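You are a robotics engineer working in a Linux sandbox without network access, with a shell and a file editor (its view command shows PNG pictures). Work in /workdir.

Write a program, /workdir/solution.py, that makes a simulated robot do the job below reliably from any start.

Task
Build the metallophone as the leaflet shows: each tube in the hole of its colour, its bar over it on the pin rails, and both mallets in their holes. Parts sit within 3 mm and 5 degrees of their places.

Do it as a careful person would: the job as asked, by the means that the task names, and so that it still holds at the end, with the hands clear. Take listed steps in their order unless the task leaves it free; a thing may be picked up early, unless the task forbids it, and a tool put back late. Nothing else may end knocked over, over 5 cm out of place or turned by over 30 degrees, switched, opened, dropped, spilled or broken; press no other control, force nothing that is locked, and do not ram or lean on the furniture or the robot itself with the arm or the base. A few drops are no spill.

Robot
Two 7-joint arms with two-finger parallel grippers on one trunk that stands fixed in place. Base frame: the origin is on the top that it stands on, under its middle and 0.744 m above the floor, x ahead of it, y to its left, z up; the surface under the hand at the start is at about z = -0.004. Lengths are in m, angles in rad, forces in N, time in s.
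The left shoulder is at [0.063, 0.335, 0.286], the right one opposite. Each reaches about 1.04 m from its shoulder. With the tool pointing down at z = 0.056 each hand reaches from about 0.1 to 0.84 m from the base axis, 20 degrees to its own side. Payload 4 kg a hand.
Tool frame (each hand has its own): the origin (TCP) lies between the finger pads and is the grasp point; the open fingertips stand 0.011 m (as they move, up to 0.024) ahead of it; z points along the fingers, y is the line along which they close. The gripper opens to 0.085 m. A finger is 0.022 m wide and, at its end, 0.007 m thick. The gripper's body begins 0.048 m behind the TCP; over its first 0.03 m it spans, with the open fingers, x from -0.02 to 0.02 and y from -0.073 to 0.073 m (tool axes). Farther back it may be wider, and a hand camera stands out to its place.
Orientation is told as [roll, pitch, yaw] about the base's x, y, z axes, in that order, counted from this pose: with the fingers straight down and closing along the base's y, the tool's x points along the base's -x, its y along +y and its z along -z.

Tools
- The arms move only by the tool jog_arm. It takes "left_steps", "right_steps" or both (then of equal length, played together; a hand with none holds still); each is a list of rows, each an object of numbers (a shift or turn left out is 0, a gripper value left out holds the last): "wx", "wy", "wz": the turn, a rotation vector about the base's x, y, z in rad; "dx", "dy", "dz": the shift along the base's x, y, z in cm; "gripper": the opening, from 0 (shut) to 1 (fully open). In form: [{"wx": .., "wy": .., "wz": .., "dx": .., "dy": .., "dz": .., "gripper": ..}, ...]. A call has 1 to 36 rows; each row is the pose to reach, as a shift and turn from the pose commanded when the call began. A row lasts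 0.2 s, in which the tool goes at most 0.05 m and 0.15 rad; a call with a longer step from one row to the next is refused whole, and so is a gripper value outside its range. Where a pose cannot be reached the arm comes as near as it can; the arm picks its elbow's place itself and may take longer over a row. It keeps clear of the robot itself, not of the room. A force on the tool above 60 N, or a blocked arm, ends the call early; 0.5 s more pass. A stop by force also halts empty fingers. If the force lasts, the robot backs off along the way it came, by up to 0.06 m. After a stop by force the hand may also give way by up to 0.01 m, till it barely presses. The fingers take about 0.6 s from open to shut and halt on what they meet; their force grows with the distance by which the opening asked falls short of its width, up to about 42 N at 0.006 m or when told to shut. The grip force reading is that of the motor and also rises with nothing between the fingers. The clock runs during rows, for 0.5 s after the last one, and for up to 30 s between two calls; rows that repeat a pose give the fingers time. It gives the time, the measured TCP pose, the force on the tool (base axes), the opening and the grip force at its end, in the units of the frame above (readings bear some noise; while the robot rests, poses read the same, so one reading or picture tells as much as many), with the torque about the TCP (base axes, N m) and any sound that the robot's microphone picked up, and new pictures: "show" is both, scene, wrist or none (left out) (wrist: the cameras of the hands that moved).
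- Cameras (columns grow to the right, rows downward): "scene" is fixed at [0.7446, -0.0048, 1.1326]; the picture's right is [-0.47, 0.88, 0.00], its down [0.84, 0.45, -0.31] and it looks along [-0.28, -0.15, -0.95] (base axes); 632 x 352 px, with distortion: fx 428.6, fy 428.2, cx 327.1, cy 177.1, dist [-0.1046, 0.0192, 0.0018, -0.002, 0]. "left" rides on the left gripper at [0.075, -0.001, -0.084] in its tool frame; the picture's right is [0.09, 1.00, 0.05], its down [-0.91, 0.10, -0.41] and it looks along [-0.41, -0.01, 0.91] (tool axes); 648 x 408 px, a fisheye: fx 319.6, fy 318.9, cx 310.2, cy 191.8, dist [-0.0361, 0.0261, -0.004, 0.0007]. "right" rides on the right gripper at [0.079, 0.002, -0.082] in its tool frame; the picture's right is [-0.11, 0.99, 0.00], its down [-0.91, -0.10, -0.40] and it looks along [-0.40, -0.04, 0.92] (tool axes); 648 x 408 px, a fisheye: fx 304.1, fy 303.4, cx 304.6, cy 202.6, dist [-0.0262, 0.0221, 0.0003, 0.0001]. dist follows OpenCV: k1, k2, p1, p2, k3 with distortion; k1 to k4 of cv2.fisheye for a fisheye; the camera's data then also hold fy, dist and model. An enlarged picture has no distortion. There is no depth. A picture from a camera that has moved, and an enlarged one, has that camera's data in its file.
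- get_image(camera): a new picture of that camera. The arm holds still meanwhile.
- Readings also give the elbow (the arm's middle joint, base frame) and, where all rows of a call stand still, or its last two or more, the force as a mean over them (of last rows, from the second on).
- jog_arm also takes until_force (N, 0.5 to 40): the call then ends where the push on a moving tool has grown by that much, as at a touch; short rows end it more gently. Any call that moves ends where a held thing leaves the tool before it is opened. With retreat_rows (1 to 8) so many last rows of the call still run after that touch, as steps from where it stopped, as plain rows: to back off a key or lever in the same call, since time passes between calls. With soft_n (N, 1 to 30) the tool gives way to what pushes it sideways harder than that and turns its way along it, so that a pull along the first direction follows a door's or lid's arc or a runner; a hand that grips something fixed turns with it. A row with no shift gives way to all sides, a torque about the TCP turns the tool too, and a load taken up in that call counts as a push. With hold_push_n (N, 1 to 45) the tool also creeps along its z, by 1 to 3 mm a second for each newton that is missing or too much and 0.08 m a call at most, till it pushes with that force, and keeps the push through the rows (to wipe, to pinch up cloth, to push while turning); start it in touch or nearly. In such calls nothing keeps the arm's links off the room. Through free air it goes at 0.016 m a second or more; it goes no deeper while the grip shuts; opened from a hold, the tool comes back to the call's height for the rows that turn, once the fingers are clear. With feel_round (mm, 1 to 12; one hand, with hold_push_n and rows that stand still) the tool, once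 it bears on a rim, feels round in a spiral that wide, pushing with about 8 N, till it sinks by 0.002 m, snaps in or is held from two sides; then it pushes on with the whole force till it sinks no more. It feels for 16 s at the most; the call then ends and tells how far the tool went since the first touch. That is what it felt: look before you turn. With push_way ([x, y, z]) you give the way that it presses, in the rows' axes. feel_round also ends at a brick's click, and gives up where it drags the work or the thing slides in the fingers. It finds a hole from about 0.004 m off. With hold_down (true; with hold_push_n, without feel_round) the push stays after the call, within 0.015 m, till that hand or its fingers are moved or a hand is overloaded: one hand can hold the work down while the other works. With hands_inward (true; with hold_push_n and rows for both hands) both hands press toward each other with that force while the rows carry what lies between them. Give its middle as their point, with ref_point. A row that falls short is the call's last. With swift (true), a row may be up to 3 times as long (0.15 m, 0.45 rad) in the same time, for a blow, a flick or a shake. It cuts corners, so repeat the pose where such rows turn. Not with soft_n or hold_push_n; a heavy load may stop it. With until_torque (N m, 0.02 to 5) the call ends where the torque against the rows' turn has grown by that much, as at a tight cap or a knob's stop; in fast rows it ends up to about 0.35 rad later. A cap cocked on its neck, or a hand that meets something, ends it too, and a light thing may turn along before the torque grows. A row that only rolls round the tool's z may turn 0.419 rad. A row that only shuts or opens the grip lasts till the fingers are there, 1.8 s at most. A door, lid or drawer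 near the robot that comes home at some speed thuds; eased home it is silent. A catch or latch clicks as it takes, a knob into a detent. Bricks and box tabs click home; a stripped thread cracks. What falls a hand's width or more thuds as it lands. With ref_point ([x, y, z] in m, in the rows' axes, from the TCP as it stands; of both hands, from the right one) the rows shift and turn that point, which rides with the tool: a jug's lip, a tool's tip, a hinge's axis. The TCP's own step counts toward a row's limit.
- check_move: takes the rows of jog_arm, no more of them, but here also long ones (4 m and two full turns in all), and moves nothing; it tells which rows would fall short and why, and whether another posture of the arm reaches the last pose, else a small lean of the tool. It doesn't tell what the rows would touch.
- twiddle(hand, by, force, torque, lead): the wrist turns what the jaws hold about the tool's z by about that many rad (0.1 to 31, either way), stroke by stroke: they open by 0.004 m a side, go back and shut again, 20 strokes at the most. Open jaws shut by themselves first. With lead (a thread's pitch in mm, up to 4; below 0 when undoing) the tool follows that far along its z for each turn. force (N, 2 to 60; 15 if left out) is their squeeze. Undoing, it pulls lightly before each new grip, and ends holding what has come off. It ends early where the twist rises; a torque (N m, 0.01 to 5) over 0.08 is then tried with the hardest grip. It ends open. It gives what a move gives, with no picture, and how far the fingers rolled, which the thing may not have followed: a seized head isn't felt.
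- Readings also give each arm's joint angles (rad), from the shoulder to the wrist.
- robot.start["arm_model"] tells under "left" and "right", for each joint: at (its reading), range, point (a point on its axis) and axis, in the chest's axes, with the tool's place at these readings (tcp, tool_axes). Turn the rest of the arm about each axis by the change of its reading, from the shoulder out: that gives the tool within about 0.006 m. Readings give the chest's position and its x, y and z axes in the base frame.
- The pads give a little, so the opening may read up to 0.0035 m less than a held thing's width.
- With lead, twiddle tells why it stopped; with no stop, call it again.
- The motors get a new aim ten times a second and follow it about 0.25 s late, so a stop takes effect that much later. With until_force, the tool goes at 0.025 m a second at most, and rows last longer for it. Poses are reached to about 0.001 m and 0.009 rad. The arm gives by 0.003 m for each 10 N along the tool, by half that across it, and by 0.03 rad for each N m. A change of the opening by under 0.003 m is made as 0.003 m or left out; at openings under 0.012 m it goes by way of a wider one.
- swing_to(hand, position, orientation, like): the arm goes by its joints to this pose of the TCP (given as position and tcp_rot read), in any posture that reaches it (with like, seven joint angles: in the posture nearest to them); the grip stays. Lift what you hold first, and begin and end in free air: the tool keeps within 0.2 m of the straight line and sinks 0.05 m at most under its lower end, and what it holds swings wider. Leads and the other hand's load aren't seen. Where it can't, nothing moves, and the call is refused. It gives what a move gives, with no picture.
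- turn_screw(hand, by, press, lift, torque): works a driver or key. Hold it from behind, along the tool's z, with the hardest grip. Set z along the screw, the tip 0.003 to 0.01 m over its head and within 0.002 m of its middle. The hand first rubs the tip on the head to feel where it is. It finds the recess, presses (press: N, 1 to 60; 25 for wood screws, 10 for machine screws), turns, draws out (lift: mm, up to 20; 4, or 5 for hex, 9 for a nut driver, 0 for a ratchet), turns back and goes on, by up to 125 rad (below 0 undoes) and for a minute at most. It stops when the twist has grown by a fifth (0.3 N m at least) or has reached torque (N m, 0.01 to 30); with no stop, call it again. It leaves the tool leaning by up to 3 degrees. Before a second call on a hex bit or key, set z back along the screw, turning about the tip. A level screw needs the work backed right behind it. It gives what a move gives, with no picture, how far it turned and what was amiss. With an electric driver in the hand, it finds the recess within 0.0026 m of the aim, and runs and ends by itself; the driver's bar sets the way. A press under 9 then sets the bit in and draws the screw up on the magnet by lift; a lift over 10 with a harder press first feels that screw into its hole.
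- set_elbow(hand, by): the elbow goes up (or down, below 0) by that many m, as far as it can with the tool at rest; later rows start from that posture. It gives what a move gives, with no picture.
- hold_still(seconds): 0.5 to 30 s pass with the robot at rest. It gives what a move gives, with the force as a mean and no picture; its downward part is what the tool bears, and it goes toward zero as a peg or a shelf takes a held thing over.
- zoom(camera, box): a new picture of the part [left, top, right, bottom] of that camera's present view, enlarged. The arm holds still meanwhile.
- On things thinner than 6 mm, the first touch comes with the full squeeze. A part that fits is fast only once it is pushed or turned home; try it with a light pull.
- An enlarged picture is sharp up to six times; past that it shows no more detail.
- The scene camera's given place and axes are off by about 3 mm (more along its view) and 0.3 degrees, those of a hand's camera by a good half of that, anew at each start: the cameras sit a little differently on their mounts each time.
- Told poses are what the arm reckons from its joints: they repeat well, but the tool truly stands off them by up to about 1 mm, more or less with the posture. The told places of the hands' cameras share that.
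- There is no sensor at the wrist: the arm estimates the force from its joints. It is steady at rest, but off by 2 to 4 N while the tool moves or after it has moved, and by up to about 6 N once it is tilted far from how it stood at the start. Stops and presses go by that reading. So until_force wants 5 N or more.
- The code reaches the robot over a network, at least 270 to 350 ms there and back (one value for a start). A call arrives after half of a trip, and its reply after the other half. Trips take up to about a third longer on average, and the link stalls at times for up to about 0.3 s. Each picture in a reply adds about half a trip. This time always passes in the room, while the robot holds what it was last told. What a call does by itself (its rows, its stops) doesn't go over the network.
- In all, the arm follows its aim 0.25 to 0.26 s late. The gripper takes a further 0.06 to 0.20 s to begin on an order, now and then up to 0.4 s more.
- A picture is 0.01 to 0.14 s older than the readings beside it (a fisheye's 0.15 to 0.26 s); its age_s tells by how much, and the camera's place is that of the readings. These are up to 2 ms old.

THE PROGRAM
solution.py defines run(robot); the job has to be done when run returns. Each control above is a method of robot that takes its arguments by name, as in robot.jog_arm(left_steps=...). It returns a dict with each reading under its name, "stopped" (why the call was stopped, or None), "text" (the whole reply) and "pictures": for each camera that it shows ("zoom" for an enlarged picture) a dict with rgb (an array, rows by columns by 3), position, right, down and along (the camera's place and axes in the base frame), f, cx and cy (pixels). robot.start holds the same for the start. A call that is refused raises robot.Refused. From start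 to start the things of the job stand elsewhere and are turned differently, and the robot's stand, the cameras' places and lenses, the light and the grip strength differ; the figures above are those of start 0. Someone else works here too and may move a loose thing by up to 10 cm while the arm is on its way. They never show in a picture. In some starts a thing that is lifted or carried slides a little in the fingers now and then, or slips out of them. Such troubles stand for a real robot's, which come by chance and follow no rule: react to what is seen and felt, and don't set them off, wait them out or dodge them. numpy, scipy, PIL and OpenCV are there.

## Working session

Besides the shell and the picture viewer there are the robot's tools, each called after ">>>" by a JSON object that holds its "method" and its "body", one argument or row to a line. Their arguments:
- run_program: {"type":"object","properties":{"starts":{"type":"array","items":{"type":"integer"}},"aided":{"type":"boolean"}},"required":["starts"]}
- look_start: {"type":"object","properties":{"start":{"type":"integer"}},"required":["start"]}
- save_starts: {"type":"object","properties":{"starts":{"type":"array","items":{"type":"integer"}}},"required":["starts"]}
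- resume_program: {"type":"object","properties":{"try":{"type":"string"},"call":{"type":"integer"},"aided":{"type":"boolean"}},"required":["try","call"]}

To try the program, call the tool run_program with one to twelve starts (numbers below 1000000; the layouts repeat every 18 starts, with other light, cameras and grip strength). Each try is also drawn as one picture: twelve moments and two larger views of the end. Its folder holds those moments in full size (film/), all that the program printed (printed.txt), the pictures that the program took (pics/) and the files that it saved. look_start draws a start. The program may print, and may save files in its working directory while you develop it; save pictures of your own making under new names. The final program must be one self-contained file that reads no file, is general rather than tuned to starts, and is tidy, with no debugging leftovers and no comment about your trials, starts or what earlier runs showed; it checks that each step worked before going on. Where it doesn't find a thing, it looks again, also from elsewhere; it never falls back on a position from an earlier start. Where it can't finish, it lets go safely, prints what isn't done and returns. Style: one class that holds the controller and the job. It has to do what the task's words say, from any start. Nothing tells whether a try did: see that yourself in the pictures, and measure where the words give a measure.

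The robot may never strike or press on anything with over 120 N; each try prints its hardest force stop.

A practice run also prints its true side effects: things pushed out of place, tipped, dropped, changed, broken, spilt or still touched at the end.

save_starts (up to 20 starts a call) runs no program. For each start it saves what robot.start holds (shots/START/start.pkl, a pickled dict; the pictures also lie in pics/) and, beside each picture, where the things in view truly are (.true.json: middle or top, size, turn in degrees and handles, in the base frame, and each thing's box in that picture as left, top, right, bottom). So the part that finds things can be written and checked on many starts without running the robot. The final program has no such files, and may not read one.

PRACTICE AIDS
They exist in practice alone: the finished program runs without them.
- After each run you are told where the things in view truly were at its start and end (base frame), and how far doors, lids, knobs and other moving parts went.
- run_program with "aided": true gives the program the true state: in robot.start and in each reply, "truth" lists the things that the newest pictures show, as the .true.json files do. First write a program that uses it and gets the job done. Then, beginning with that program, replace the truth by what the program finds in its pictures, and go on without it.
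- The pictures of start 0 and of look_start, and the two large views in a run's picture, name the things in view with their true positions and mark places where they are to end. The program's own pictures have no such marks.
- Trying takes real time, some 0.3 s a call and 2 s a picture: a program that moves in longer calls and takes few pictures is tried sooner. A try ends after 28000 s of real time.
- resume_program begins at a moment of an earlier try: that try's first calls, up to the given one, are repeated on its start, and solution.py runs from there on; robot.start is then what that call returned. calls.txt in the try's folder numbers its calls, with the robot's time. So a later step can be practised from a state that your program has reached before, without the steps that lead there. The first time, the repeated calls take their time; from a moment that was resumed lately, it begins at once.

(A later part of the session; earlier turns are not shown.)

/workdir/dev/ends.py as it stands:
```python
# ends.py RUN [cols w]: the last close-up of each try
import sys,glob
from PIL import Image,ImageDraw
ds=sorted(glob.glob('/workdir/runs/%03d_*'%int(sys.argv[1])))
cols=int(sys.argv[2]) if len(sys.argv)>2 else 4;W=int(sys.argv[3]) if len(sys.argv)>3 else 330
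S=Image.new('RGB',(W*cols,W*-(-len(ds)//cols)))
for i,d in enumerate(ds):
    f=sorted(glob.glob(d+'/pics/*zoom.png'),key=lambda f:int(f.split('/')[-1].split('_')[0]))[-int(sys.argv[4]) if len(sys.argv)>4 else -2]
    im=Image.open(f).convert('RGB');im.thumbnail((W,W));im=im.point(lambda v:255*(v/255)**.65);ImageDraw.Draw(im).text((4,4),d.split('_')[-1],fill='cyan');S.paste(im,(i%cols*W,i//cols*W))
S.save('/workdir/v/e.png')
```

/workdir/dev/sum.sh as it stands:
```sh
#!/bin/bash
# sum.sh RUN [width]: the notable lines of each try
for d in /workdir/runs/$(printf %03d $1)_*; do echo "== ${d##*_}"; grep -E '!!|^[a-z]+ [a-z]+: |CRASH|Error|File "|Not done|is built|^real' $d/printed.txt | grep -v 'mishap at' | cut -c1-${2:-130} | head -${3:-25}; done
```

>>> {"method": "run_program", "body": {
  "starts": [187,180,192,193,194,195,196,197,198,199,200,201]
}}

```text
start 187: the program ran to its end; ended at 1186 s after 700 calls; force stops 0; side effects: none; picture: runs/034_start187/film.png
truly, at the start (base frame, m): red resonator tube middle [0.602, -0.373, 0.044], turned 148.0 degrees; red tone bar middle [0.248, 0.107, 0.015], turned -131.0 degrees; orange resonator tube middle [0.665, -0.322, 0.039], turned 140.0 degrees; orange tone bar middle [0.366, 0.225, 0.015], turned -128.0 degrees; yellow resonator tube middle [0.238, 0.0, 0.035], turned 135.0 degrees; yellow tone bar middle [0.793, -0.405, 0.015], turned -110.0 degrees; green resonator tube middle [0.202, -0.16, 0.033], turned 168.0 degrees; green tone bar middle [0.795, -0.347, 0.015], turned 75.0 degrees; teal resonator tube middle [0.161, -0.104, 0.03], turned 160.0 degrees; teal tone bar middle [0.29, 0.143, 0.015], turned 49.0 degrees; blue resonator tube middle [0.183, 0.073, 0.026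], turned 166.0 degrees; blue tone bar middle [0.807, -0.291, 0.015], turned -98.0 degrees; purple resonator tube middle [0.714, -0.496, 0.023], turned 123.0 degrees; purple tone bar middle [0.782, -0.459, 0.015], turned 67.0 degrees; pink resonator tube middle [0.68, -0.454, 0.022], turned -170.0 degrees; pink tone bar middle [0.324, 0.186, 0.015], turned -131.0 degrees
truly, at the end (base frame, m): red resonator tube middle [0.58, -0.256, 0.075], turned 149.0 degrees; red tone bar middle [0.581, -0.255, 0.132], turned 136.0 degrees; orange resonator tube middle [0.552, -0.228, 0.079], turned 139.0 degrees; orange tone bar middle [0.552, -0.227, 0.132], turned 136.0 degrees; yellow resonator tube middle [0.523, -0.2, 0.084], turned 75.0 degrees; yellow tone bar middle [0.523, -0.2, 0.132], turned 136.0 degrees; green resonator tube middle [0.494, -0.172, 0.086], turned 121.0 degrees; green tone bar middle [0.495, -0.172, 0.132], turned 136.0 degrees; teal resonator tube middle [0.465, -0.145, 0.089], turned 177.0 degrees; teal tone bar middle [0.467, -0.144, 0.132], turned 136.0 degrees; blue resonator tube middle [0.437, -0.117, 0.092], turned 106.0 degrees; blue tone bar middle [0.437, -0.117, 0.132], turned 136.0 degrees; purple resonator tube middle [0.408, -0.088, 0.096], turned 166.0 degrees; purple tone bar middle [0.409, -0.088, 0.132], turned 136.0 degrees; pink resonator tube middle [0.379, -0.06, 0.097], turned -119.0 degrees; pink tone bar middle [0.38, -0.06, 0.132], turned 136.0 degrees

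start 180: the program ran to its end; ended at 1516 s after 789 calls; force stops 0; side effects: none; picture: runs/034_start180/film.png
truly, at the start (base frame, m): red resonator tube middle [0.521, -0.355, 0.037], turned 132.0 degrees; red tone bar middle [0.139, 0.148, 0.011], turned -147.0 degrees; orange resonator tube middle [0.072, 0.057, 0.032], turned 102.0 degrees; orange tone bar middle [0.292, 0.245, 0.011], turned -150.0 degrees; yellow resonator tube middle [0.601, -0.414, 0.028], turned 108.0 degrees; yellow tone bar middle [0.731, -0.352, 0.011], turned -120.0 degrees; green resonator tube middle [0.559, -0.311, 0.026], turned 99.0 degrees; green tone bar middle [0.774, -0.309, 0.011], turned 55.0 degrees; teal resonator tube middle [0.137, -0.118, 0.023], turned 106.0 degrees; teal tone bar middle [0.193, 0.177, 0.011], turned -153.0 degrees; blue resonator tube middle [0.142, 0.019, 0.02], turned 104.0 degrees; blue tone bar middle [0.246, 0.211, 0.011], turned -163.0 degrees; purple resonator tube middle [0.195, -0.054, 0.017], turned 119.0 degrees; purple tone bar middle [0.816, -0.261, 0.011], turned 36.0 degrees; pink resonator tube middle [0.666, -0.509, 0.016], turned 125.0 degrees; pink tone bar middle [0.692, -0.395, 0.011], turned 49.0 degrees
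truly, at the end (base frame, m): red resonator tube middle [0.51, -0.231, 0.065], turned 150.0 degrees; red tone bar middle [0.51, -0.23, 0.118], turned 135.0 degrees; orange resonator tube middle [0.484, -0.205, 0.069], turned 30.0 degrees; orange tone bar middle [0.484, -0.204, 0.118], turned 135.0 degrees; yellow resonator tube middle [0.459, -0.178, 0.073], turned 135.0 degrees; yellow tone bar middle [0.459, -0.178, 0.118], turned 134.0 degrees; green resonator tube middle [0.432, -0.152, 0.075], turned 150.0 degrees; green tone bar middle [0.433, -0.152, 0.118], turned 135.0 degrees; teal tone bar middle [0.406, -0.126, 0.118], turned 135.0 degrees; blue resonator tube middle [0.38, -0.099, 0.081], turned 28.0 degrees; blue tone bar middle [0.38, -0.099, 0.118], turned 135.0 degrees; purple resonator tube middle [0.354, -0.073, 0.084], turned -108.0 degrees; purple tone bar middle [0.354, -0.073, 0.118], turned 135.0 degrees; pink resonator tube middle [0.328, -0.047, 0.085], turned -160.0 degrees; pink tone bar middle [0.328, -0.046, 0.118], turned 135.0 degrees; pin rail middle [0.39, -0.168, 0.112], turned 132.0 degrees

start 192: the program ran to its end; ended at 1014 s after 573 calls; force stops 0; side effects: none; picture: runs/034_start192/film.png
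truly, at the start (base frame, m): red resonator tube middle [0.096, 0.008, 0.034], turned 151.0 degrees; red tone bar middle [0.211, 0.054, 0.009], turned -126.0 degrees; orange resonator tube middle [0.174, -0.117, 0.03], turned 124.0 degrees; orange tone bar middle [0.719, -0.329, 0.009], turned 60.0 degrees; yellow resonator tube middle [0.113, -0.123, 0.026], turned 162.0 degrees; yellow tone bar middle [0.294, 0.199, 0.009], turned -131.0 degrees; green resonator tube middle [0.224, -0.173, 0.024], turned 142.0 degrees; green tone bar middle [0.747, -0.283, 0.009], turned 67.0 degrees; teal resonator tube middle [0.467, -0.367, 0.021], turned 128.0 degrees; teal tone bar middle [0.776, -0.238, 0.009], turned 63.0 degrees; blue resonator tube middle [0.496, -0.435, 0.018], turned 150.0 degrees; blue tone bar middle [0.687, -0.384, 0.009], turned -112.0 degrees; purple resonator tube middle [0.593, -0.37, 0.015], turned 89.0 degrees; purple tone bar middle [0.238, 0.102, 0.009], turned 52.0 degrees; pink resonator tube middle [0.58, -0.475, 0.014], turned 107.0 degrees; pink tone bar middle [0.265, 0.154, 0.009], turned 50.0 degrees
truly, at the end (base frame, m): red resonator tube middle [0.572, -0.24, 0.061], turned 45.0 degrees; red tone bar middle [0.572, -0.24, 0.112], turned 142.0 degrees; orange resonator tube middle [0.544, -0.218, 0.065], turned 59.0 degrees; orange tone bar middle [0.544, -0.218, 0.112], turned 142.0 degrees; yellow resonator tube middle [0.516, -0.197, 0.069], turned -107.0 degrees; yellow tone bar middle [0.515, -0.197, 0.112], turned 142.0 degrees; green resonator tube middle [0.488, -0.175, 0.071], turned 166.0 degrees; green tone bar middle [0.487, -0.174, 0.112], turned 142.0 degrees; teal resonator tube middle [0.46, -0.153, 0.074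], turned 150.0 degrees; teal tone bar middle [0.46, -0.152, 0.112], turned 142.0 degrees; blue resonator tube middle [0.432, -0.131, 0.077], turned -164.0 degrees; blue tone bar middle [0.432, -0.13, 0.112], turned 142.0 degrees; purple resonator tube middle [0.404, -0.109, 0.08], turned 120.0 degrees; purple tone bar middle [0.403, -0.108, 0.112], turned 142.0 degrees; pink resonator tube middle [0.376, -0.087, 0.081], turned 169.0 degrees; pink tone bar middle [0.376, -0.086, 0.112], turned 142.0 degrees

start 193: the program ran to its end; ended at 1247 s after 675 calls; force stops 0; side effects: none; picture: runs/034_start193/film.png
truly, at the start (base frame, m): red resonator tube middle [0.649, -0.363, 0.036], turned 130.0 degrees; red tone bar middle [0.705, -0.473, 0.011], turned -145.0 degrees; orange resonator tube middle [0.24, 0.026, 0.031], turned 157.0 degrees; orange tone bar middle [0.266, 0.088, 0.011], turned 28.0 degrees; yellow resonator tube middle [0.523, -0.419, 0.028], turned 123.0 degrees; yellow tone bar middle [0.805, -0.41, 0.011], turned 28.0 degrees; green resonator tube middle [0.188, 0.185, 0.026], turned 103.0 degrees; green tone bar middle [0.393, 0.195, 0.011], turned -140.0 degrees; teal resonator tube middle [0.572, -0.512, 0.023], turned 175.0 degrees; teal tone bar middle [0.356, 0.159, 0.011], turned -136.0 degrees; blue resonator tube middle [0.158, 0.017, 0.02], turned 118.0 degrees; blue tone bar middle [0.757, -0.441, 0.011], turned -150.0 degrees; purple resonator tube middle [0.276, -0.049, 0.017], turned 123.0 degrees; purple tone bar middle [0.31, 0.123, 0.011], turned -137.0 degrees; pink resonator tube middle [0.587, -0.589, 0.016], turned 129.0 degrees; pink tone bar middle [0.658, -0.506, 0.011], turned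 24.0 degrees
truly, at the end (base frame, m): red resonator tube middle [0.512, -0.313, 0.062], turned 129.0 degrees; red tone bar middle [0.512, -0.313, 0.112], turned 124.0 degrees; orange resonator tube middle [0.492, -0.284, 0.066], turned 81.0 degrees; orange tone bar middle [0.493, -0.283, 0.112], turned 124.0 degrees; yellow resonator tube middle [0.473, -0.255, 0.07], turned 143.0 degrees; yellow tone bar middle [0.473, -0.255, 0.112], turned 125.0 degrees; green resonator tube middle [0.453, -0.226, 0.072], turned 35.0 degrees; green tone bar middle [0.453, -0.226, 0.112], turned 125.0 degrees; teal resonator tube middle [0.433, -0.197, 0.075], turned -142.0 degrees; teal tone bar middle [0.434, -0.197, 0.112], turned 124.0 degrees; blue resonator tube middle [0.413, -0.168, 0.078], turned 43.0 degrees; blue tone bar middle [0.414, -0.168, 0.112], turned 125.0 degrees; purple resonator tube middle [0.393, -0.14, 0.081], turned 136.0 degrees; purple tone bar middle [0.394, -0.139, 0.112], turned 124.0 degrees; pink resonator tube middle [0.373, -0.111, 0.082], turned -151.0 degrees; pink tone bar middle [0.374, -0.111, 0.112], turned 125.0 degrees

start 194: the program ran to its end; ended at 1081 s after 613 calls; force stops 0; side effects: none; picture: runs/034_start194/film.png
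truly, at the start (base frame, m): red resonator tube middle [0.592, -0.381, 0.035], turned 130.0 degrees; red tone bar middle [0.728, -0.227, 0.009], turned 40.0 degrees; orange resonator tube middle [0.151, -0.056, 0.03], turned 134.0 degrees; orange tone bar middle [0.76, -0.189, 0.009], turned 36.0 degrees; yellow resonator tube middle [0.551, -0.36, 0.026], turned 116.0 degrees; yellow tone bar middle [0.256, 0.259, 0.009], turned 48.0 degrees; green resonator tube middle [0.185, -0.126, 0.024], turned 145.0 degrees; green tone bar middle [0.155, 0.135, 0.009], turned 55.0 degrees; teal resonator tube middle [0.093, 0.053, 0.021], turned 127.0 degrees; teal tone bar middle [0.805, -0.152, 0.009], turned -142.0 degrees; blue resonator tube middle [0.806, -0.358, 0.018], turned 96.0 degrees; blue tone bar middle [0.193, 0.181, 0.009], turned 52.0 degrees; purple resonator tube middle [0.682, -0.387, 0.015], turned 170.0 degrees; purple tone bar middle [0.226, 0.223, 0.009], turned 53.0 degrees; pink resonator tube middle [0.021, 0.081, 0.014], turned 123.0 degrees; pink tone bar middle [0.686, -0.269, 0.009], turned 31.0 degrees
truly, at the end (base frame, m): red resonator tube middle [0.511, -0.242, 0.063], turned 128.0 degrees; red tone bar middle [0.51, -0.242, 0.116], turned 127.0 degrees; orange resonator tube middle [0.487, -0.213, 0.067], turned 60.0 degrees; orange tone bar middle [0.487, -0.212, 0.116], turned 128.0 degrees; yellow resonator tube middle [0.464, -0.183, 0.071], turned 131.0 degrees; yellow tone bar middle [0.465, -0.183, 0.116], turned 127.0 degrees; green resonator tube middle [0.442, -0.154, 0.073], turned 81.0 degrees; green tone bar middle [0.443, -0.154, 0.116], turned 127.0 degrees; teal resonator tube middle [0.42, -0.124, 0.076],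 turned 21.0 degrees; teal tone bar middle [0.42, -0.124, 0.116], turned 127.0 degrees; blue resonator tube middle [0.397, -0.094, 0.079], turned 92.0 degrees; blue tone bar middle [0.398, -0.095, 0.116], turned 127.0 degrees; purple resonator tube middle [0.375, -0.065, 0.082], turned -132.0 degrees; purple tone bar middle [0.375, -0.065, 0.116], turned 127.0 degrees; pink resonator tube middle [0.352, -0.035, 0.083], turned 62.0 degrees; pink tone bar middle [0.353, -0.036, 0.116], turned 127.0 degrees

start 195: the program ran to its end; ended at 1123 s after 617 calls; force stops 0; side effects: none; picture: runs/034_start195/film.png
truly, at the start (base frame, m): red resonator tube middle [0.098, -0.131, 0.04], turned 140.0 degrees; red tone bar middle [0.753, -0.245, 0.014], turned 57.0 degrees; orange resonator tube middle [0.545, -0.356, 0.036], turned 108.0 degrees; orange tone bar middle [0.817, -0.163, 0.014], turned -121.0 degrees; yellow resonator tube middle [0.715, -0.354, 0.032], turned 132.0 degrees; yellow tone bar middle [0.17, 0.087, 0.014], turned 51.0 degrees; green resonator tube middle [0.143, 0.013, 0.03], turned 118.0 degrees; green tone bar middle [0.284, 0.207, 0.014], turned -136.0 degrees; teal resonator tube middle [0.206, -0.016, 0.027], turned 149.0 degrees; teal tone bar middle [0.792, -0.202, 0.014], turned 57.0 degrees; blue resonator tube middle [0.626, -0.385, 0.024], turned 163.0 degrees; blue tone bar middle [0.206, 0.129, 0.014], turned 43.0 degrees; purple resonator tube middle [0.221, -0.162, 0.02], turned 152.0 degrees; purple tone bar middle [0.249, 0.168, 0.014], turned -138.0 degrees; pink resonator tube middle [0.69, -0.493, 0.019], turned 116.0 degrees; pink tone bar middle [0.716, -0.289, 0.014], turned 68.0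 degrees
truly, at the end (base frame, m): red resonator tube middle [0.567, -0.202, 0.069], turned -131.0 degrees; red tone bar middle [0.568, -0.2, 0.123], turned 144.0 degrees; orange resonator tube middle [0.537, -0.179, 0.074], turned 127.0 degrees; orange tone bar middle [0.537, -0.178, 0.123], turned 144.0 degrees; yellow resonator tube middle [0.507, -0.156, 0.078], turned 150.0 degrees; yellow tone bar middle [0.506, -0.156, 0.123], turned 144.0 degrees; green resonator tube middle [0.476, -0.134, 0.08], turned 60.0 degrees; green tone bar middle [0.476, -0.134, 0.123], turned 144.0 degrees; teal resonator tube middle [0.445, -0.112, 0.083], turned -180.0 degrees; teal tone bar middle [0.445, -0.112, 0.123], turned 144.0 degrees; blue resonator tube middle [0.415, -0.089, 0.086], turned -149.0 degrees; blue tone bar middle [0.414, -0.089, 0.123], turned 144.0 degrees; purple resonator tube middle [0.384, -0.067, 0.089], turned -179.0 degrees; purple tone bar middle [0.384, -0.067, 0.123], turned 144.0 degrees; pink resonator tube middle [0.353, -0.045, 0.09], turned 177.0 degrees; pink tone bar middle [0.354, -0.044, 0.123], turned 144.0 degrees

start 196: the program ran to its end; ended at 1065 s after 608 calls; force stops 0; side effects: none; picture: runs/034_start196/film.png
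truly, at the start (base frame, m): red resonator tube middle [0.122, -0.021, 0.038], turned 115.0 degrees; red tone bar middle [0.407, 0.206, 0.013], turned -148.0 degrees; orange resonator tube middle [0.127, 0.101, 0.034], turned 131.0 degrees; orange tone bar middle [0.685, -0.422, 0.013], turned 10.0 degrees; yellow resonator tube middle [0.418, -0.391, 0.03], turned 117.0 degrees; yellow tone bar middle [0.304, 0.152, 0.013], turned -148.0 degrees; green resonator tube middle [0.168, -0.071, 0.028], turned 87.0 degrees; green tone bar middle [0.247, 0.123, 0.013], turned 28.0 degrees; teal resonator tube middle [0.443, -0.481, 0.025], turned 139.0 degrees; teal tone bar middle [0.626, -0.434, 0.013], turned -172.0 degrees; blue resonator tube middle [0.118, 0.154, 0.022], turned 110.0 degrees; blue tone bar middle [0.356, 0.183, 0.013], turned 34.0 degrees; purple resonator tube middle [0.611, -0.571, 0.019], turned 98.0 degrees; purple tone bar middle [0.745, -0.405, 0.013], turned -160.0 degrees; pink resonator tube middle [0.52, -0.485, 0.018], turned 129.0 degrees; pink tone bar middle [0.575, -0.446, 0.013], turned 16.0 degrees
truly, at the end (base frame, m): red resonator tube middle [0.485, -0.286, 0.065], turned 28.0 degrees; red tone bar middle [0.486, -0.286, 0.116], turned 121.0 degrees; orange resonator tube middle [0.466, -0.255, 0.069], turned 60.0 degrees; orange tone bar middle [0.467, -0.256, 0.116], turned 122.0 degrees; yellow resonator tube middle [0.448, -0.225, 0.073], turned 164.0 degrees; yellow tone bar middle [0.449, -0.225, 0.116], turned 122.0 degrees; green resonator tube middle [0.429, -0.194, 0.075], turned 11.0 degrees; green tone bar middle [0.43, -0.195, 0.116], turned 122.0 degrees; teal resonator tube middle [0.41, -0.164, 0.078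], turned -180.0 degrees; teal tone bar middle [0.411, -0.164, 0.116], turned 121.0 degrees; blue resonator tube middle [0.392, -0.134, 0.081], turned 45.0 degrees; blue tone bar middle [0.392, -0.134, 0.116], turned 122.0 degrees; purple resonator tube middle [0.372, -0.104, 0.084], turned 170.0 degrees; purple tone bar middle [0.373, -0.104, 0.116], turned 121.0 degrees; pink resonator tube middle [0.354, -0.074, 0.085], turned -150.0 degrees; pink tone bar middle [0.355, -0.074, 0.116], turned 121.0 degrees

start 197: the program ran to its end; ended at 1238 s after 682 calls; force stops 0; side effects: none; picture: runs/034_start197/film.png
truly, at the start (base frame, m): red resonator tube middle [0.796, -0.375, 0.033], turned 147.0 degrees; red tone bar middle [0.315, 0.228, 0.011], turned 65.0 degrees; orange resonator tube middle [0.7, -0.36, 0.029], turned 167.0 degrees; orange tone bar middle [0.772, -0.229, 0.011], turned 39.0 degrees; yellow resonator tube middle [0.191, 0.038, 0.025], turned 128.0 degrees; yellow tone bar middle [0.251, 0.078, 0.011], turned 56.0 degrees; green resonator tube middle [0.361, 0.05, 0.023], turned 150.0 degrees; green tone bar middle [0.269, 0.123, 0.011], turned -120.0 degrees; teal resonator tube middle [0.2, -0.099, 0.021], turned 138.0 degrees; teal tone bar middle [0.815, -0.202, 0.011], turned -135.0 degrees; blue resonator tube middle [0.66, -0.293, 0.018], turned 136.0 degrees; blue tone bar middle [0.861, -0.171, 0.011], turned -142.0 degrees; purple resonator tube middle [0.76, -0.423, 0.015], turned 161.0 degrees; purple tone bar middle [0.292, 0.177, 0.011], turned 61.0 degrees; pink resonator tube middle [0.13, -0.033, 0.014], turned 142.0 degrees; pink tone bar middle [0.722, -0.268, 0.011], turned -136.0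 degrees
truly, at the end (base frame, m): red resonator tube middle [0.594, -0.207, 0.06], turned 160.0 degrees; red tone bar middle [0.595, -0.207, 0.11], turned 142.0 degrees; orange resonator tube middle [0.566, -0.185, 0.064], turned -180.0 degrees; orange tone bar middle [0.566, -0.185, 0.11], turned 143.0 degrees; yellow resonator tube middle [0.539, -0.164, 0.068], turned 72.0 degrees; yellow tone bar middle [0.539, -0.164, 0.11], turned 142.0 degrees; green resonator tube middle [0.511, -0.143, 0.07], turned 122.0 degrees; green tone bar middle [0.512, -0.143, 0.11], turned 143.0 degrees; teal resonator tube middle [0.483, -0.122, 0.072], turned 96.0 degrees; teal tone bar middle [0.484, -0.122, 0.11], turned 143.0 degrees; blue resonator tube middle [0.456, -0.101, 0.075], turned 149.0 degrees; blue tone bar middle [0.457, -0.101, 0.11], turned 143.0 degrees; purple resonator tube middle [0.429, -0.079, 0.078], turned -152.0 degrees; purple tone bar middle [0.429, -0.079, 0.11], turned 142.0 degrees; pink resonator tube middle [0.401, -0.059, 0.079], turned -136.0 degrees; pink tone bar middle [0.401, -0.058, 0.11], turned 142.0 degrees

start 198: the program ran to its end; ended at 1324 s after 698 calls; force stops 0; side effects: none; picture: runs/034_start198/film.png
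truly, at the start (base frame, m): red resonator tube middle [0.521, -0.355, 0.037], turned 132.0 degrees; red tone bar middle [0.139, 0.148, 0.011], turned -147.0 degrees; orange resonator tube middle [0.072, 0.057, 0.032], turned 102.0 degrees; orange tone bar middle [0.292, 0.245, 0.011], turned -150.0 degrees; yellow resonator tube middle [0.601, -0.414, 0.028], turned 108.0 degrees; yellow tone bar middle [0.731, -0.352, 0.011], turned -120.0 degrees; green resonator tube middle [0.559, -0.311, 0.026], turned 99.0 degrees; green tone bar middle [0.774, -0.309, 0.011], turned 55.0 degrees; teal resonator tube middle [0.137, -0.118, 0.023], turned 106.0 degrees; teal tone bar middle [0.192, 0.177, 0.011], turned -153.0 degrees; blue resonator tube middle [0.142, 0.019, 0.02], turned 104.0 degrees; blue tone bar middle [0.246, 0.211, 0.011], turned -163.0 degrees; purple resonator tube middle [0.195, -0.054, 0.017], turned 119.0 degrees; purple tone bar middle [0.816, -0.261, 0.011], turned 36.0 degrees; pink resonator tube middle [0.666, -0.508, 0.016], turned 125.0 degrees; pink tone bar middle [0.692, -0.394, 0.011], turned 49.0 degrees
truly, at the end (base frame, m): red resonator tube middle [0.51, -0.231, 0.065], turned 133.0 degrees; red tone bar middle [0.511, -0.231, 0.118], turned 135.0 degrees; orange resonator tube middle [0.484, -0.204, 0.069], turned 29.0 degrees; orange tone bar middle [0.485, -0.204, 0.118], turned 135.0 degrees; yellow resonator tube middle [0.458, -0.179, 0.073], turned 155.0 degrees; yellow tone bar middle [0.459, -0.179, 0.118], turned 135.0 degrees; green resonator tube middle [0.431, -0.153, 0.075], turned 134.0 degrees; green tone bar middle [0.432, -0.153, 0.118], turned 135.0 degrees; teal resonator tube middle [0.406, -0.126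, 0.078], turned 77.0 degrees; teal tone bar middle [0.406, -0.126, 0.118], turned 135.0 degrees; blue resonator tube middle [0.38, -0.1, 0.081], turned 45.0 degrees; blue tone bar middle [0.381, -0.1, 0.118], turned 135.0 degrees; purple resonator tube middle [0.353, -0.073, 0.084], turned -122.0 degrees; purple tone bar middle [0.353, -0.074, 0.118], turned 135.0 degrees; pink resonator tube middle [0.327, -0.047, 0.085], turned 167.0 degrees; pink tone bar middle [0.328, -0.048, 0.118], turned 135.0 degrees

start 199: the program ran to its end; ended at 1273 s after 671 calls; force stops 0; side effects: none; picture: runs/034_start199/film.png
truly, at the start (base frame, m): red resonator tube middle [0.196, -0.159, 0.04], turned 100.0 degrees; red tone bar middle [0.774, -0.348, 0.015], turned 53.0 degrees; orange resonator tube middle [0.203, 0.025, 0.036], turned 127.0 degrees; orange tone bar middle [0.736, -0.39, 0.015], turned -136.0 degrees; yellow resonator tube middle [0.027, 0.077, 0.032], turned 126.0 degrees; yellow tone bar middle [0.254, 0.15, 0.015], turned 38.0 degrees; green resonator tube middle [0.176, -0.08, 0.03], turned 134.0 degrees; green tone bar middle [0.21, 0.114, 0.015], turned 40.0 degrees; teal resonator tube middle [0.593, -0.359, 0.027], turned 151.0 degrees; teal tone bar middle [0.338, 0.244, 0.015], turned -137.0 degrees; blue resonator tube middle [0.752, -0.506, 0.024], turned 137.0 degrees; blue tone bar middle [0.817, -0.312, 0.015], turned 53.0 degrees; purple resonator tube middle [0.539, -0.446, 0.021], turned 133.0 degrees; purple tone bar middle [0.297, 0.195, 0.015], turned 47.0 degrees; pink resonator tube middle [0.604, -0.481, 0.02], turned 114.0 degrees; pink tone bar middle [0.686, -0.432, 0.015], turned -130.0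 degrees
truly, at the end (base frame, m): red resonator tube middle [0.538, -0.261, 0.068], turned 36.0 degrees; red tone bar middle [0.538, -0.261, 0.122], turned 132.0 degrees; orange resonator tube middle [0.513, -0.233, 0.073], turned 46.0 degrees; orange tone bar middle [0.513, -0.233, 0.122], turned 132.0 degrees; yellow resonator tube middle [0.49, -0.206, 0.077], turned 40.0 degrees; yellow tone bar middle [0.489, -0.206, 0.122], turned 132.0 degrees; green resonator tube middle [0.464, -0.179, 0.079], turned 76.0 degrees; green tone bar middle [0.464, -0.178, 0.122], turned 132.0 degrees; teal tone bar middle [0.44, -0.15, 0.122], turned 132.0 degrees; blue resonator tube middle [0.414, -0.123, 0.085], turned 150.0 degrees; blue tone bar middle [0.415, -0.123, 0.122], turned 132.0 degrees; purple resonator tube middle [0.39, -0.095, 0.088], turned -165.0 degrees; purple tone bar middle [0.391, -0.094, 0.122], turned 132.0 degrees; pink resonator tube middle [0.365, -0.067, 0.089], turned 160.0 degrees; pink tone bar middle [0.365, -0.068, 0.122], turned 132.0 degrees; pin rail middle [0.421, -0.191, 0.116], turned 129.0 degrees

start 200: the program ran to its end; ended at 1034 s after 598 calls; force stops 0; side effects: none; picture: runs/034_start200/film.png
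truly, at the start (base frame, m): red resonator tube middle [0.33, -0.065, 0.037], turned 74.0 degrees; red tone bar middle [0.562, -0.075, 0.011], turned -2.0 degrees; orange resonator tube middle [0.27, 0.593, 0.032], turned 92.0 degrees; orange tone bar middle [0.512, 0.661, 0.011], turned 177.0 degrees; yellow resonator tube middle [0.328, -0.128, 0.028], turned 51.0 degrees; yellow tone bar middle [0.507, -0.068, 0.011], turned -10.0 degrees; green resonator tube middle [0.135, 0.625, 0.026], turned 133.0 degrees; green tone bar middle [0.345, 0.605, 0.011], turned 15.0 degrees; teal resonator tube middle [0.179, 0.424, 0.023], turned 65.0 degrees; teal tone bar middle [0.456, 0.642, 0.011], turned 4.0 degrees; blue resonator tube middle [0.311, 0.012, 0.02], turned 64.0 degrees; blue tone bar middle [0.627, -0.082, 0.011], turned 2.0 degrees; purple resonator tube middle [0.189, 0.524, 0.017], turned 110.0 degrees; purple tone bar middle [0.394, 0.622, 0.011], turned -172.0 degrees; pink resonator tube middle [0.359, -0.195, 0.016], turned 71.0 degrees; pink tone bar middle [0.445, -0.058, 0.011], turned -174.0 degrees
truly, at the end (base frame, m): red resonator tube middle [0.402, 0.115, 0.065], turned 100.0 degrees; red tone bar middle [0.402, 0.115, 0.118], turned 100.0 degrees; orange resonator tube middle [0.396, 0.151, 0.07], turned 30.0 degrees; orange tone bar middle [0.396, 0.15, 0.118], turned 100.0 degrees; yellow resonator tube middle [0.389, 0.188, 0.074], turned 101.0 degrees; yellow tone bar middle [0.39, 0.187, 0.118], turned 100.0 degrees; green resonator tube middle [0.382, 0.225, 0.076], turned 13.0 degrees; green tone bar middle [0.383, 0.224, 0.118], turned 100.0 degrees; teal resonator tube middle [0.377, 0.261, 0.079], turned -21.0 degrees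; teal tone bar middle [0.378, 0.261, 0.118], turned 100.0 degrees; blue resonator tube middle [0.37, 0.297, 0.082], turned 105.0 degrees; blue tone bar middle [0.371, 0.297, 0.118], turned 100.0 degrees; purple resonator tube middle [0.363, 0.335, 0.085], turned 24.0 degrees; purple tone bar middle [0.365, 0.334, 0.118], turned 100.0 degrees; pink resonator tube middle [0.358, 0.371, 0.086], turned 114.0 degrees; pink tone bar middle [0.358, 0.371, 0.118], turned 100.0 degrees

start 201: the program ran to its end; ended at 1038 s after 592 calls; force stops 0; side effects: none; picture: runs/034_start201/film.png
truly, at the start (base frame, m): red resonator tube middle [0.25, 0.364, 0.033], turned 80.0 degrees; red tone bar middle [0.603, 0.461, 0.008], turned -47.0 degrees; orange resonator tube middle [0.338, -0.092, 0.029], turned 50.0 degrees; orange tone bar middle [0.464, -0.163, 0.008], turned -8.0 degrees; yellow resonator tube middle [0.339, -0.249, 0.025], turned 93.0 degrees; yellow tone bar middle [0.481, 0.562, 0.008], turned -34.0 degrees; green resonator tube middle [0.312, -0.129, 0.023], turned 114.0 degrees; green tone bar middle [0.522, 0.529, 0.008], turned -28.0 degrees; teal resonator tube middle [0.342, -0.182, 0.02], turned 84.0 degrees; teal tone bar middle [0.573, -0.173, 0.008], turned 179.0 degrees; blue resonator tube middle [0.312, 0.354, 0.017], turned 89.0 degrees; blue tone bar middle [0.517, -0.163, 0.008], turned 171.0 degrees; purple resonator tube middle [0.368, 0.489, 0.014], turned 93.0 degrees; purple tone bar middle [0.559, 0.494, 0.008], turned -34.0 degrees; pink resonator tube middle [0.276, 0.539, 0.013], turned 76.0 degrees; pink tone bar middle [0.415, -0.16, 0.008], turned -14.0 degrees
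truly, at the end (base frame, m): red resonator tube middle [0.405, 0.041, 0.06], turned 53.0 degrees; red tone bar middle [0.406, 0.042, 0.111], turned 84.0 degrees; orange resonator tube middle [0.409, 0.077, 0.064], turned 61.0 degrees; orange tone bar middle [0.409, 0.076, 0.111], turned 84.0 degrees; yellow resonator tube middle [0.412, 0.112, 0.068], turned 119.0 degrees; yellow tone bar middle [0.413, 0.112, 0.111], turned 84.0 degrees; green resonator tube middle [0.417, 0.147, 0.07], turned 152.0 degrees; green tone bar middle [0.417, 0.147, 0.111], turned 85.0 degrees; teal resonator tube middle [0.42, 0.183, 0.073], turned 130.0 degrees; teal tone bar middle [0.42, 0.183, 0.111], turned 85.0 degrees; blue resonator tube middle [0.423, 0.219, 0.076], turned 30.0 degrees; blue tone bar middle [0.424, 0.218, 0.111], turned 84.0 degrees; purple resonator tube middle [0.428, 0.254, 0.079], turned 20.0 degrees; purple tone bar middle [0.428, 0.253, 0.111], turned 84.0 degrees; pink resonator tube middle [0.431, 0.289, 0.08], turned 0.0 degrees; pink tone bar middle [0.431, 0.288, 0.111], turned 84.0 degrees
```

```bash
cd /workdir; dev/sum.sh 34 130 22; cd dev; python3 ends.py 34 4 480
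```

```text
== start180
  !! stopped 189 stopped in row 3 (right hand): the force on the tool changed by as much as was asked; the commanded pose now lies
  !! stopped 218 stopped in row 5 (left hand): the held thing left the tool; the commanded pose is now the measured one
  !! 218 heard: thud
purple tube: it slipped out of the fingers
   !! follow 0.75 [-0.9, -0.1, -0.2] [0, 0, -1]
  !! stopped 504 stopped in row 3 (right hand): the force on the tool changed by as much as was asked; the commanded pose now lies
  !! stopped 608 stopped in row 19 (right hand): the held thing left the tool; the commanded pose is now the measured one
pink bar: it slipped out of the fingers
   !! follow 0.61 [-0.5, -0.7, -0.1] [0, 0, 0]
The metallophone is built.
real 2474 cpu 510 calls 790
== start187
  !! stopped 176 stopped in row 4 (left hand): the force on the tool changed by as much as was asked; the commanded pose now lies 
  !! stopped 177 stopped in row 6 (left hand): the force on the tool changed by as much as was asked; the commanded pose now lies 
  !! stopped 458 stopped in row 1 (right hand): the held thing left the tool; the commanded pose is now the measured one
teal bar: it slipped out of the fingers
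   !! follow 0.70 [0.4, -0.4, -0.1] [0, 0, -1]
The metallophone is built.
real 1826 cpu 214 calls 701
== start192
The metallophone is built.
real 1643 cpu 210 calls 574
== start193
first rail: it has turned in the fingers
   !! follow 0.72 [0.0, -0.5, -0.0] [0, 0, -2]
The metallophone is built.
real 1871 cpu 216 calls 676
== start194
The metallophone is built.
real 1665 cpu 195 calls 614
== start195
The metallophone is built.
real 1719 cpu 192 calls 618
== start196
The metallophone is built.
real 1681 cpu 188 calls 609
== start197
blue tube: it is no longer where it was seen
   !! follow 0.75 [-0.1, -0.5, -0.1] [0, 0, 0]
The metallophone is built.
real 1895 cpu 228 calls 683
== start198
teal tube: it is no longer where it was seen
   !! follow 0.77 [-0.4, -0.0, -0.1] [0, 0, -1]
   !! no route
The metallophone is built.
real 2050 cpu 278 calls 699
== start199
teal tube: it is no longer where it was seen
   !! follow 0.79 [-0.6, 0.1, -0.1] [0, 0, -1]
The metallophone is built.
real 2031 cpu 284 calls 672
== start200
The metallophone is built.
real 1674 cpu 206 calls 599
== start201
The metallophone is built.
real 1668 cpu 206 calls 593
```

View /workdir/v/e.png

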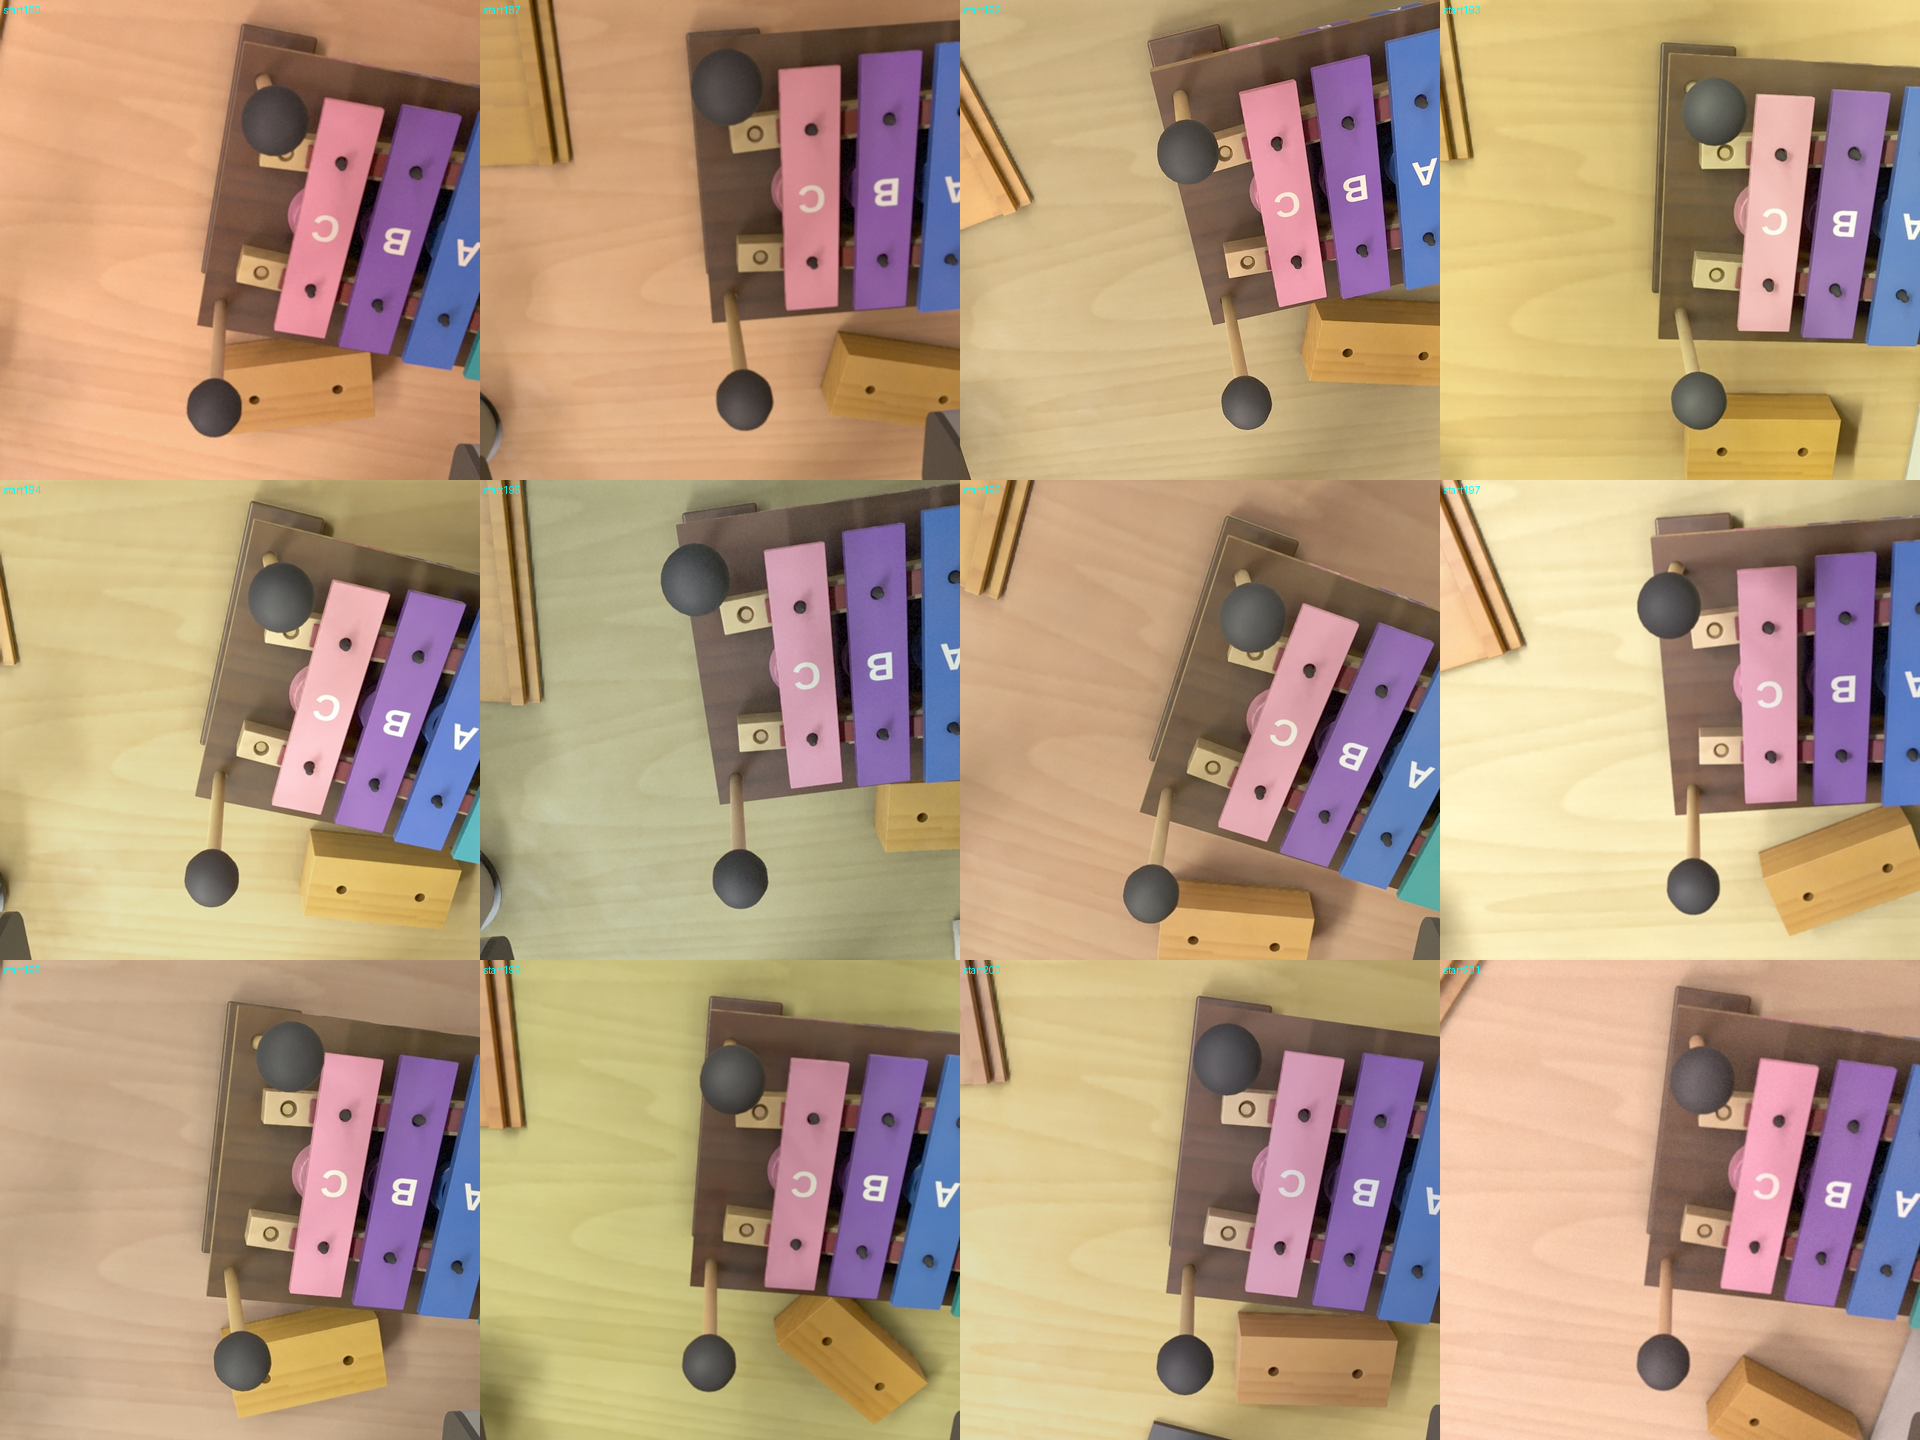

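```bash
cd /workdir && grep -n -B14 -A22 "it has turned" runs/034_start193/printed.txt | cut -c1-150; grep -B4 -A4 'no route' runs/034_start198/printed.txt | cut -c1-150; grep -B8 -A10 'stopped 176' runs/034_start187/printed.txt | cut -c1-120
```

```text
207-   held 0.73 [0.1, -0.1, -0.8] [4, -4, 0]
208-   frame 0.76 [-0.0, -0.1, 0.2] [-1, 1, 0]
209-   sink 7.0 lag -0.2 force 0.9
210-   sink 11.0 lag -0.2 force 0.8
211-   held 0.76 [0.0, 0.0, 0.1] [-2, -1, 0]
212-   entered [[-0.4, -0.4, -8.7], [0.2, 0.0, -6.5]]
213-   sink 16.7 lag 0.8 force 4.8
214-   frame 0.86 [0.0, -0.1, -0.5] [1, -2, 0]
215-   judge second rail off 0.7 0.72 z 1.3 tilt 0.006
216-first rail right 540.8 285 (0, 0.015, -0.94)
217-   pick 0.65 [1.4, -1.4, 0.2] [0, 0, 1]
218-   closed 1.73 [0.9, -0.0, 1.7] [-2, -4, -1]
219-   held 0.76 [-0.4, -1.5, 1.3] [126, -5, -4]
220-   frame 0.85 [-0.3, 0.3, 0.2] [0, 1, -2]
221:first rail: it has turned in the fingers
222-  !! mishap at 295
223-   held 0.80 [-0.0, 0.0, 0.0] [-2, -2, 0]
224-   frame 0.84 [0.0, -0.2, -0.2] [0, 0, 0]
225-   miss [[-0.2, -0.2, 0.0], [0.5, 0.3, -0.7]]
226-   miss [[-0.1, 0.3, -0.5], [-1.1, -0.3, 0.2]]
227-   miss [[1.0, 0.1, -0.9], [-0.0, -0.5, -0.2]]
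228-   miss [[1.0, 0.1, 0.2], [-0.0, -0.5, 0.9]]
229-   miss [[-1.1, -0.1, 1.1], [-0.1, 0.6, -0.2]]
230-   miss [[0.0, -0.6, 0.2], [1.0, 0.0, -0.3]]
231-   miss [[-0.2, 0.4, -0.9], [-1.5, -0.4, -0.2]]
232-   held 0.81 [0.0, -0.0, 0.0] [-4, 1, 0]
233-   frame 0.84 [0.0, 0.2, 0.1] [0, 0, 0]
234-   miss [[-0.1, 0.2, 0.7], [1.1, 1.0, -0.3]]
235-   miss [[-0.5, -1.1, 0.3], [0.7, -0.3, -0.7]]
236-   miss [[1.3, 0.9, 0.5], [-0.0, 0.1, 1.0]]
237-   miss [[-1.2, -0.5, 0.1], [-0.3, 0.1, -0.9]]
238-   miss [[0.4, 0.8, -0.2], [-0.5, 0.3, 0.9]]
239-   miss [[0.6, 0.7, -0.6], [-0.3, 0.2, 0.5]]
240-   miss [[-0.7, -0.8, -0.5], [0.3, -0.3, -0.3]]
241-   held 0.82 [-0.0, 0.0, -0.0] [-3, 1, 0]
242-   frame 0.85 [-0.1, 0.0, -0.1] [0, 0, 0]
243-   miss [[0.8, 1.1, 1.4], [-0.2, 0.5, -0.2]]
   judge teal tube off 306.4 0.73 z -85.5 tilt 1.516
teal tube right 469.8 238 (14, 0.024, -0.8)
   pick 0.79 [0.2, 1.3, 0.6] [12, 4, -9]
   closed -0.14 [-0.7, 0.1, 0.2] [-1, -4, 0]
   !! no route
   examine 0.68 [-0.8, -0.2, 0.3] [-3, -1, -6]
   judge teal tube off 248.8 0.68 z -55.5 tilt 0.003
teal tube right 552.9 262 (0, 0.03, -1.0)
   pick 0.84 [0.4, 0.2, 0.5] [1, 0, 6]
   miss [[-0.5, 0.4, -0.2]]
   miss [[0.3, -0.3, -0.4]]
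   held 0.83 [0.0, -0.0, -0.0] [0, -1, 2]
   frame 0.92 [-0.2, 0.3, -0.4] [1, 0, 0]
   sink 7.0 lag -0.2 force -0.1
   sink 11.0 lag 1.4 force 2.5
   held 0.83 [-0.0, 0.0, -0.1] [0, 4, 2]
   entered [[0.1, -0.8, -6.6]]
  !! stopped 176 stopped in row 4 (left hand): the force on the tool changed by as much as was asked; the commanded pose
   sink 25.9 lag 14.8 force 0.5
  !! stopped 177 stopped in row 6 (left hand): the force on the tool changed by as much as was asked; the commanded pose
   sink 25.9 wiggle lag 12.0 force 0.8
   sink 25.9 wiggle lag 1.2 force 0.7
   sink 40.9 lag 0.7 force 0.4
   sink 55.8 lag 0.8 force 1.1
   frame 0.91 [0.1, 0.0, -0.3] [-1, 1, 0]
   judge green tube off 0.5 0.79 z -1.2 tilt 0.012
teal tube left 312.1 184 (0, 0.032, -1.0)
   pick 0.78 [0.2, -0.0, -0.3] [0, -1, 10]
```

```bash
cd /workdir/dev && cat lg.py | head -20; python3 lg.py 34 198 240 262 | cut -c1-220; grep -A22 'no longer' ../runs/034_start198/printed.txt | cut -c1-130
```

```text
import sys
from u import *
from sol import *
L=pickle.load(open(rundir(int(sys.argv[1]),int(sys.argv[2]))+'/log.pkl','rb'))
for k in range(int(sys.argv[3]),int(sys.argv[4])+1):
    n,a,r,_=L[k]
    if n=='jog_arm':
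        h=list(a)[0].split('_')[0];print(k,h[0],len(a[h+'_steps']),(np.array(r[h+'_position'])*1000).round(1).tolist(),r[h+'_tcp_rot'],r[h+'_force'],r[h+'_gripper_width'],'STOP' if r['stopped'] else '')
242 r 2 [126.5, -43.7, 26.1] [-0.309, -0.567, -1.199] [-0.4, -1.4, 0.9] 0.0336 
243 r 1 [126.4, -43.5, 26.1] [-0.309, -0.567, -1.199] [-0.6, -0.9, 0.6] 0.0239 
244 r 2 [127.2, -43.6, 45.9] [-0.309, -0.567, -1.199] [-0.8, -1.3, -3.0] 0.0239 
246 r 25 [640.3, -234.5, 55.6] [-0.003, 0.913, -1.382] [-0.8, 0.4, -2.6] 0.0239 
248 r 13 [640.5, -234.8, 19.4] [-0.003, 0.915, -1.382] [-2.0, 0.4, 0.9] 0.0239 
249 r 1 [640.5, -234.8, 19.3] [-0.004, 0.913, -1.383] [-1.8, 0.5, -0.1] 0.03 
250 r 4 [640.4, -234.9, 48.7] [-0.002, 0.913, -1.383] [-0.7, -0.4, -2.0] 0.03 
252 r 22 [392.5, -534.3, 400.1] [-0.002, 0.002, -1.422] [0.5, -0.4, -1.1] 0.03 
254 r 13 [604.2, -221.2, 360.3] [-0.002, 0.0, -0.948] [-0.2, -0.1, -1.0] 0.0853 
257 r 18 [631.6, -190.9, 360.3] [-0.002, 0.0, -2.951] [-0.3, -0.7, -0.9] 0.0853 
260 r 18 [641.7, -243.9, 360.0] [-0.002, 0.001, 1.335] [-1.1, -0.1, -1.8] 0.0853 
teal tube: it is no longer where it was seen
  !! mishap at 174
   !! follow 0.77 [-0.4, -0.0, -0.1] [0, 0, -1]
   maybe 0.00 [0.8, 0.04] 0 [0.142 0.02  0.04 ] 1.0
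   maybe 0.00 [0.0, 0.12] 0 [ 0.153 -0.054  0.051] 0.98
   maybe 0.47 [0.43, 0.56] 0 [ 0.135 -0.02   0.036] 0.57
   maybe 0.10 [0.08, 0.17] 0 [ 0.024 -0.012  0.053] 0.93
   maybe 0.00 [0.0, 0.04] 0 [ 0.149 -0.044  0.007] -0.88
   maybe 0.01 [0.17, 0.6] 0 [0.218 0.126 0.009] -0.88
   maybe 0.40 [0.31, 0.68] 0 [ 0.125 -0.05   0.013] -0.84
   maybe 0.15 [0.17, 0.12] 0 [0.033 0.025 0.007] -0.88
   maybe 0.65 [0.31, 0.62] 0 [ 0.117 -0.015  0.011] 0.06
   maybe 0.16 [0.24, 0.09] 0 [ 0.29 -0.4   0.01] 0.13
   maybe 0.68 [0.65, 0.73] 0 [ 0.117 -0.015  0.011] 0.06
   maybe 0.16 [0.18, 0.06] 0 [ 0.111 -0.284  0.011] -0.18
   found teal tube 0.68 (array([ 0.1168, -0.015 ,  0.0109]), array([0.1311, 0.9897, 0.057 ]))
   examine 0.72 [0.1, -0.5, -0.2] [11, -64, 4]
   judge teal tube off 306.4 0.73 z -85.5 tilt 1.516
teal tube right 469.8 238 (14, 0.024, -0.8)
   pick 0.79 [0.2, 1.3, 0.6] [12, 4, -9]
   closed -0.14 [-0.7, 0.1, 0.2] [-1, -4, 0]
   !! no route
   examine 0.68 [-0.8, -0.2, 0.3] [-3, -1, -6]
```

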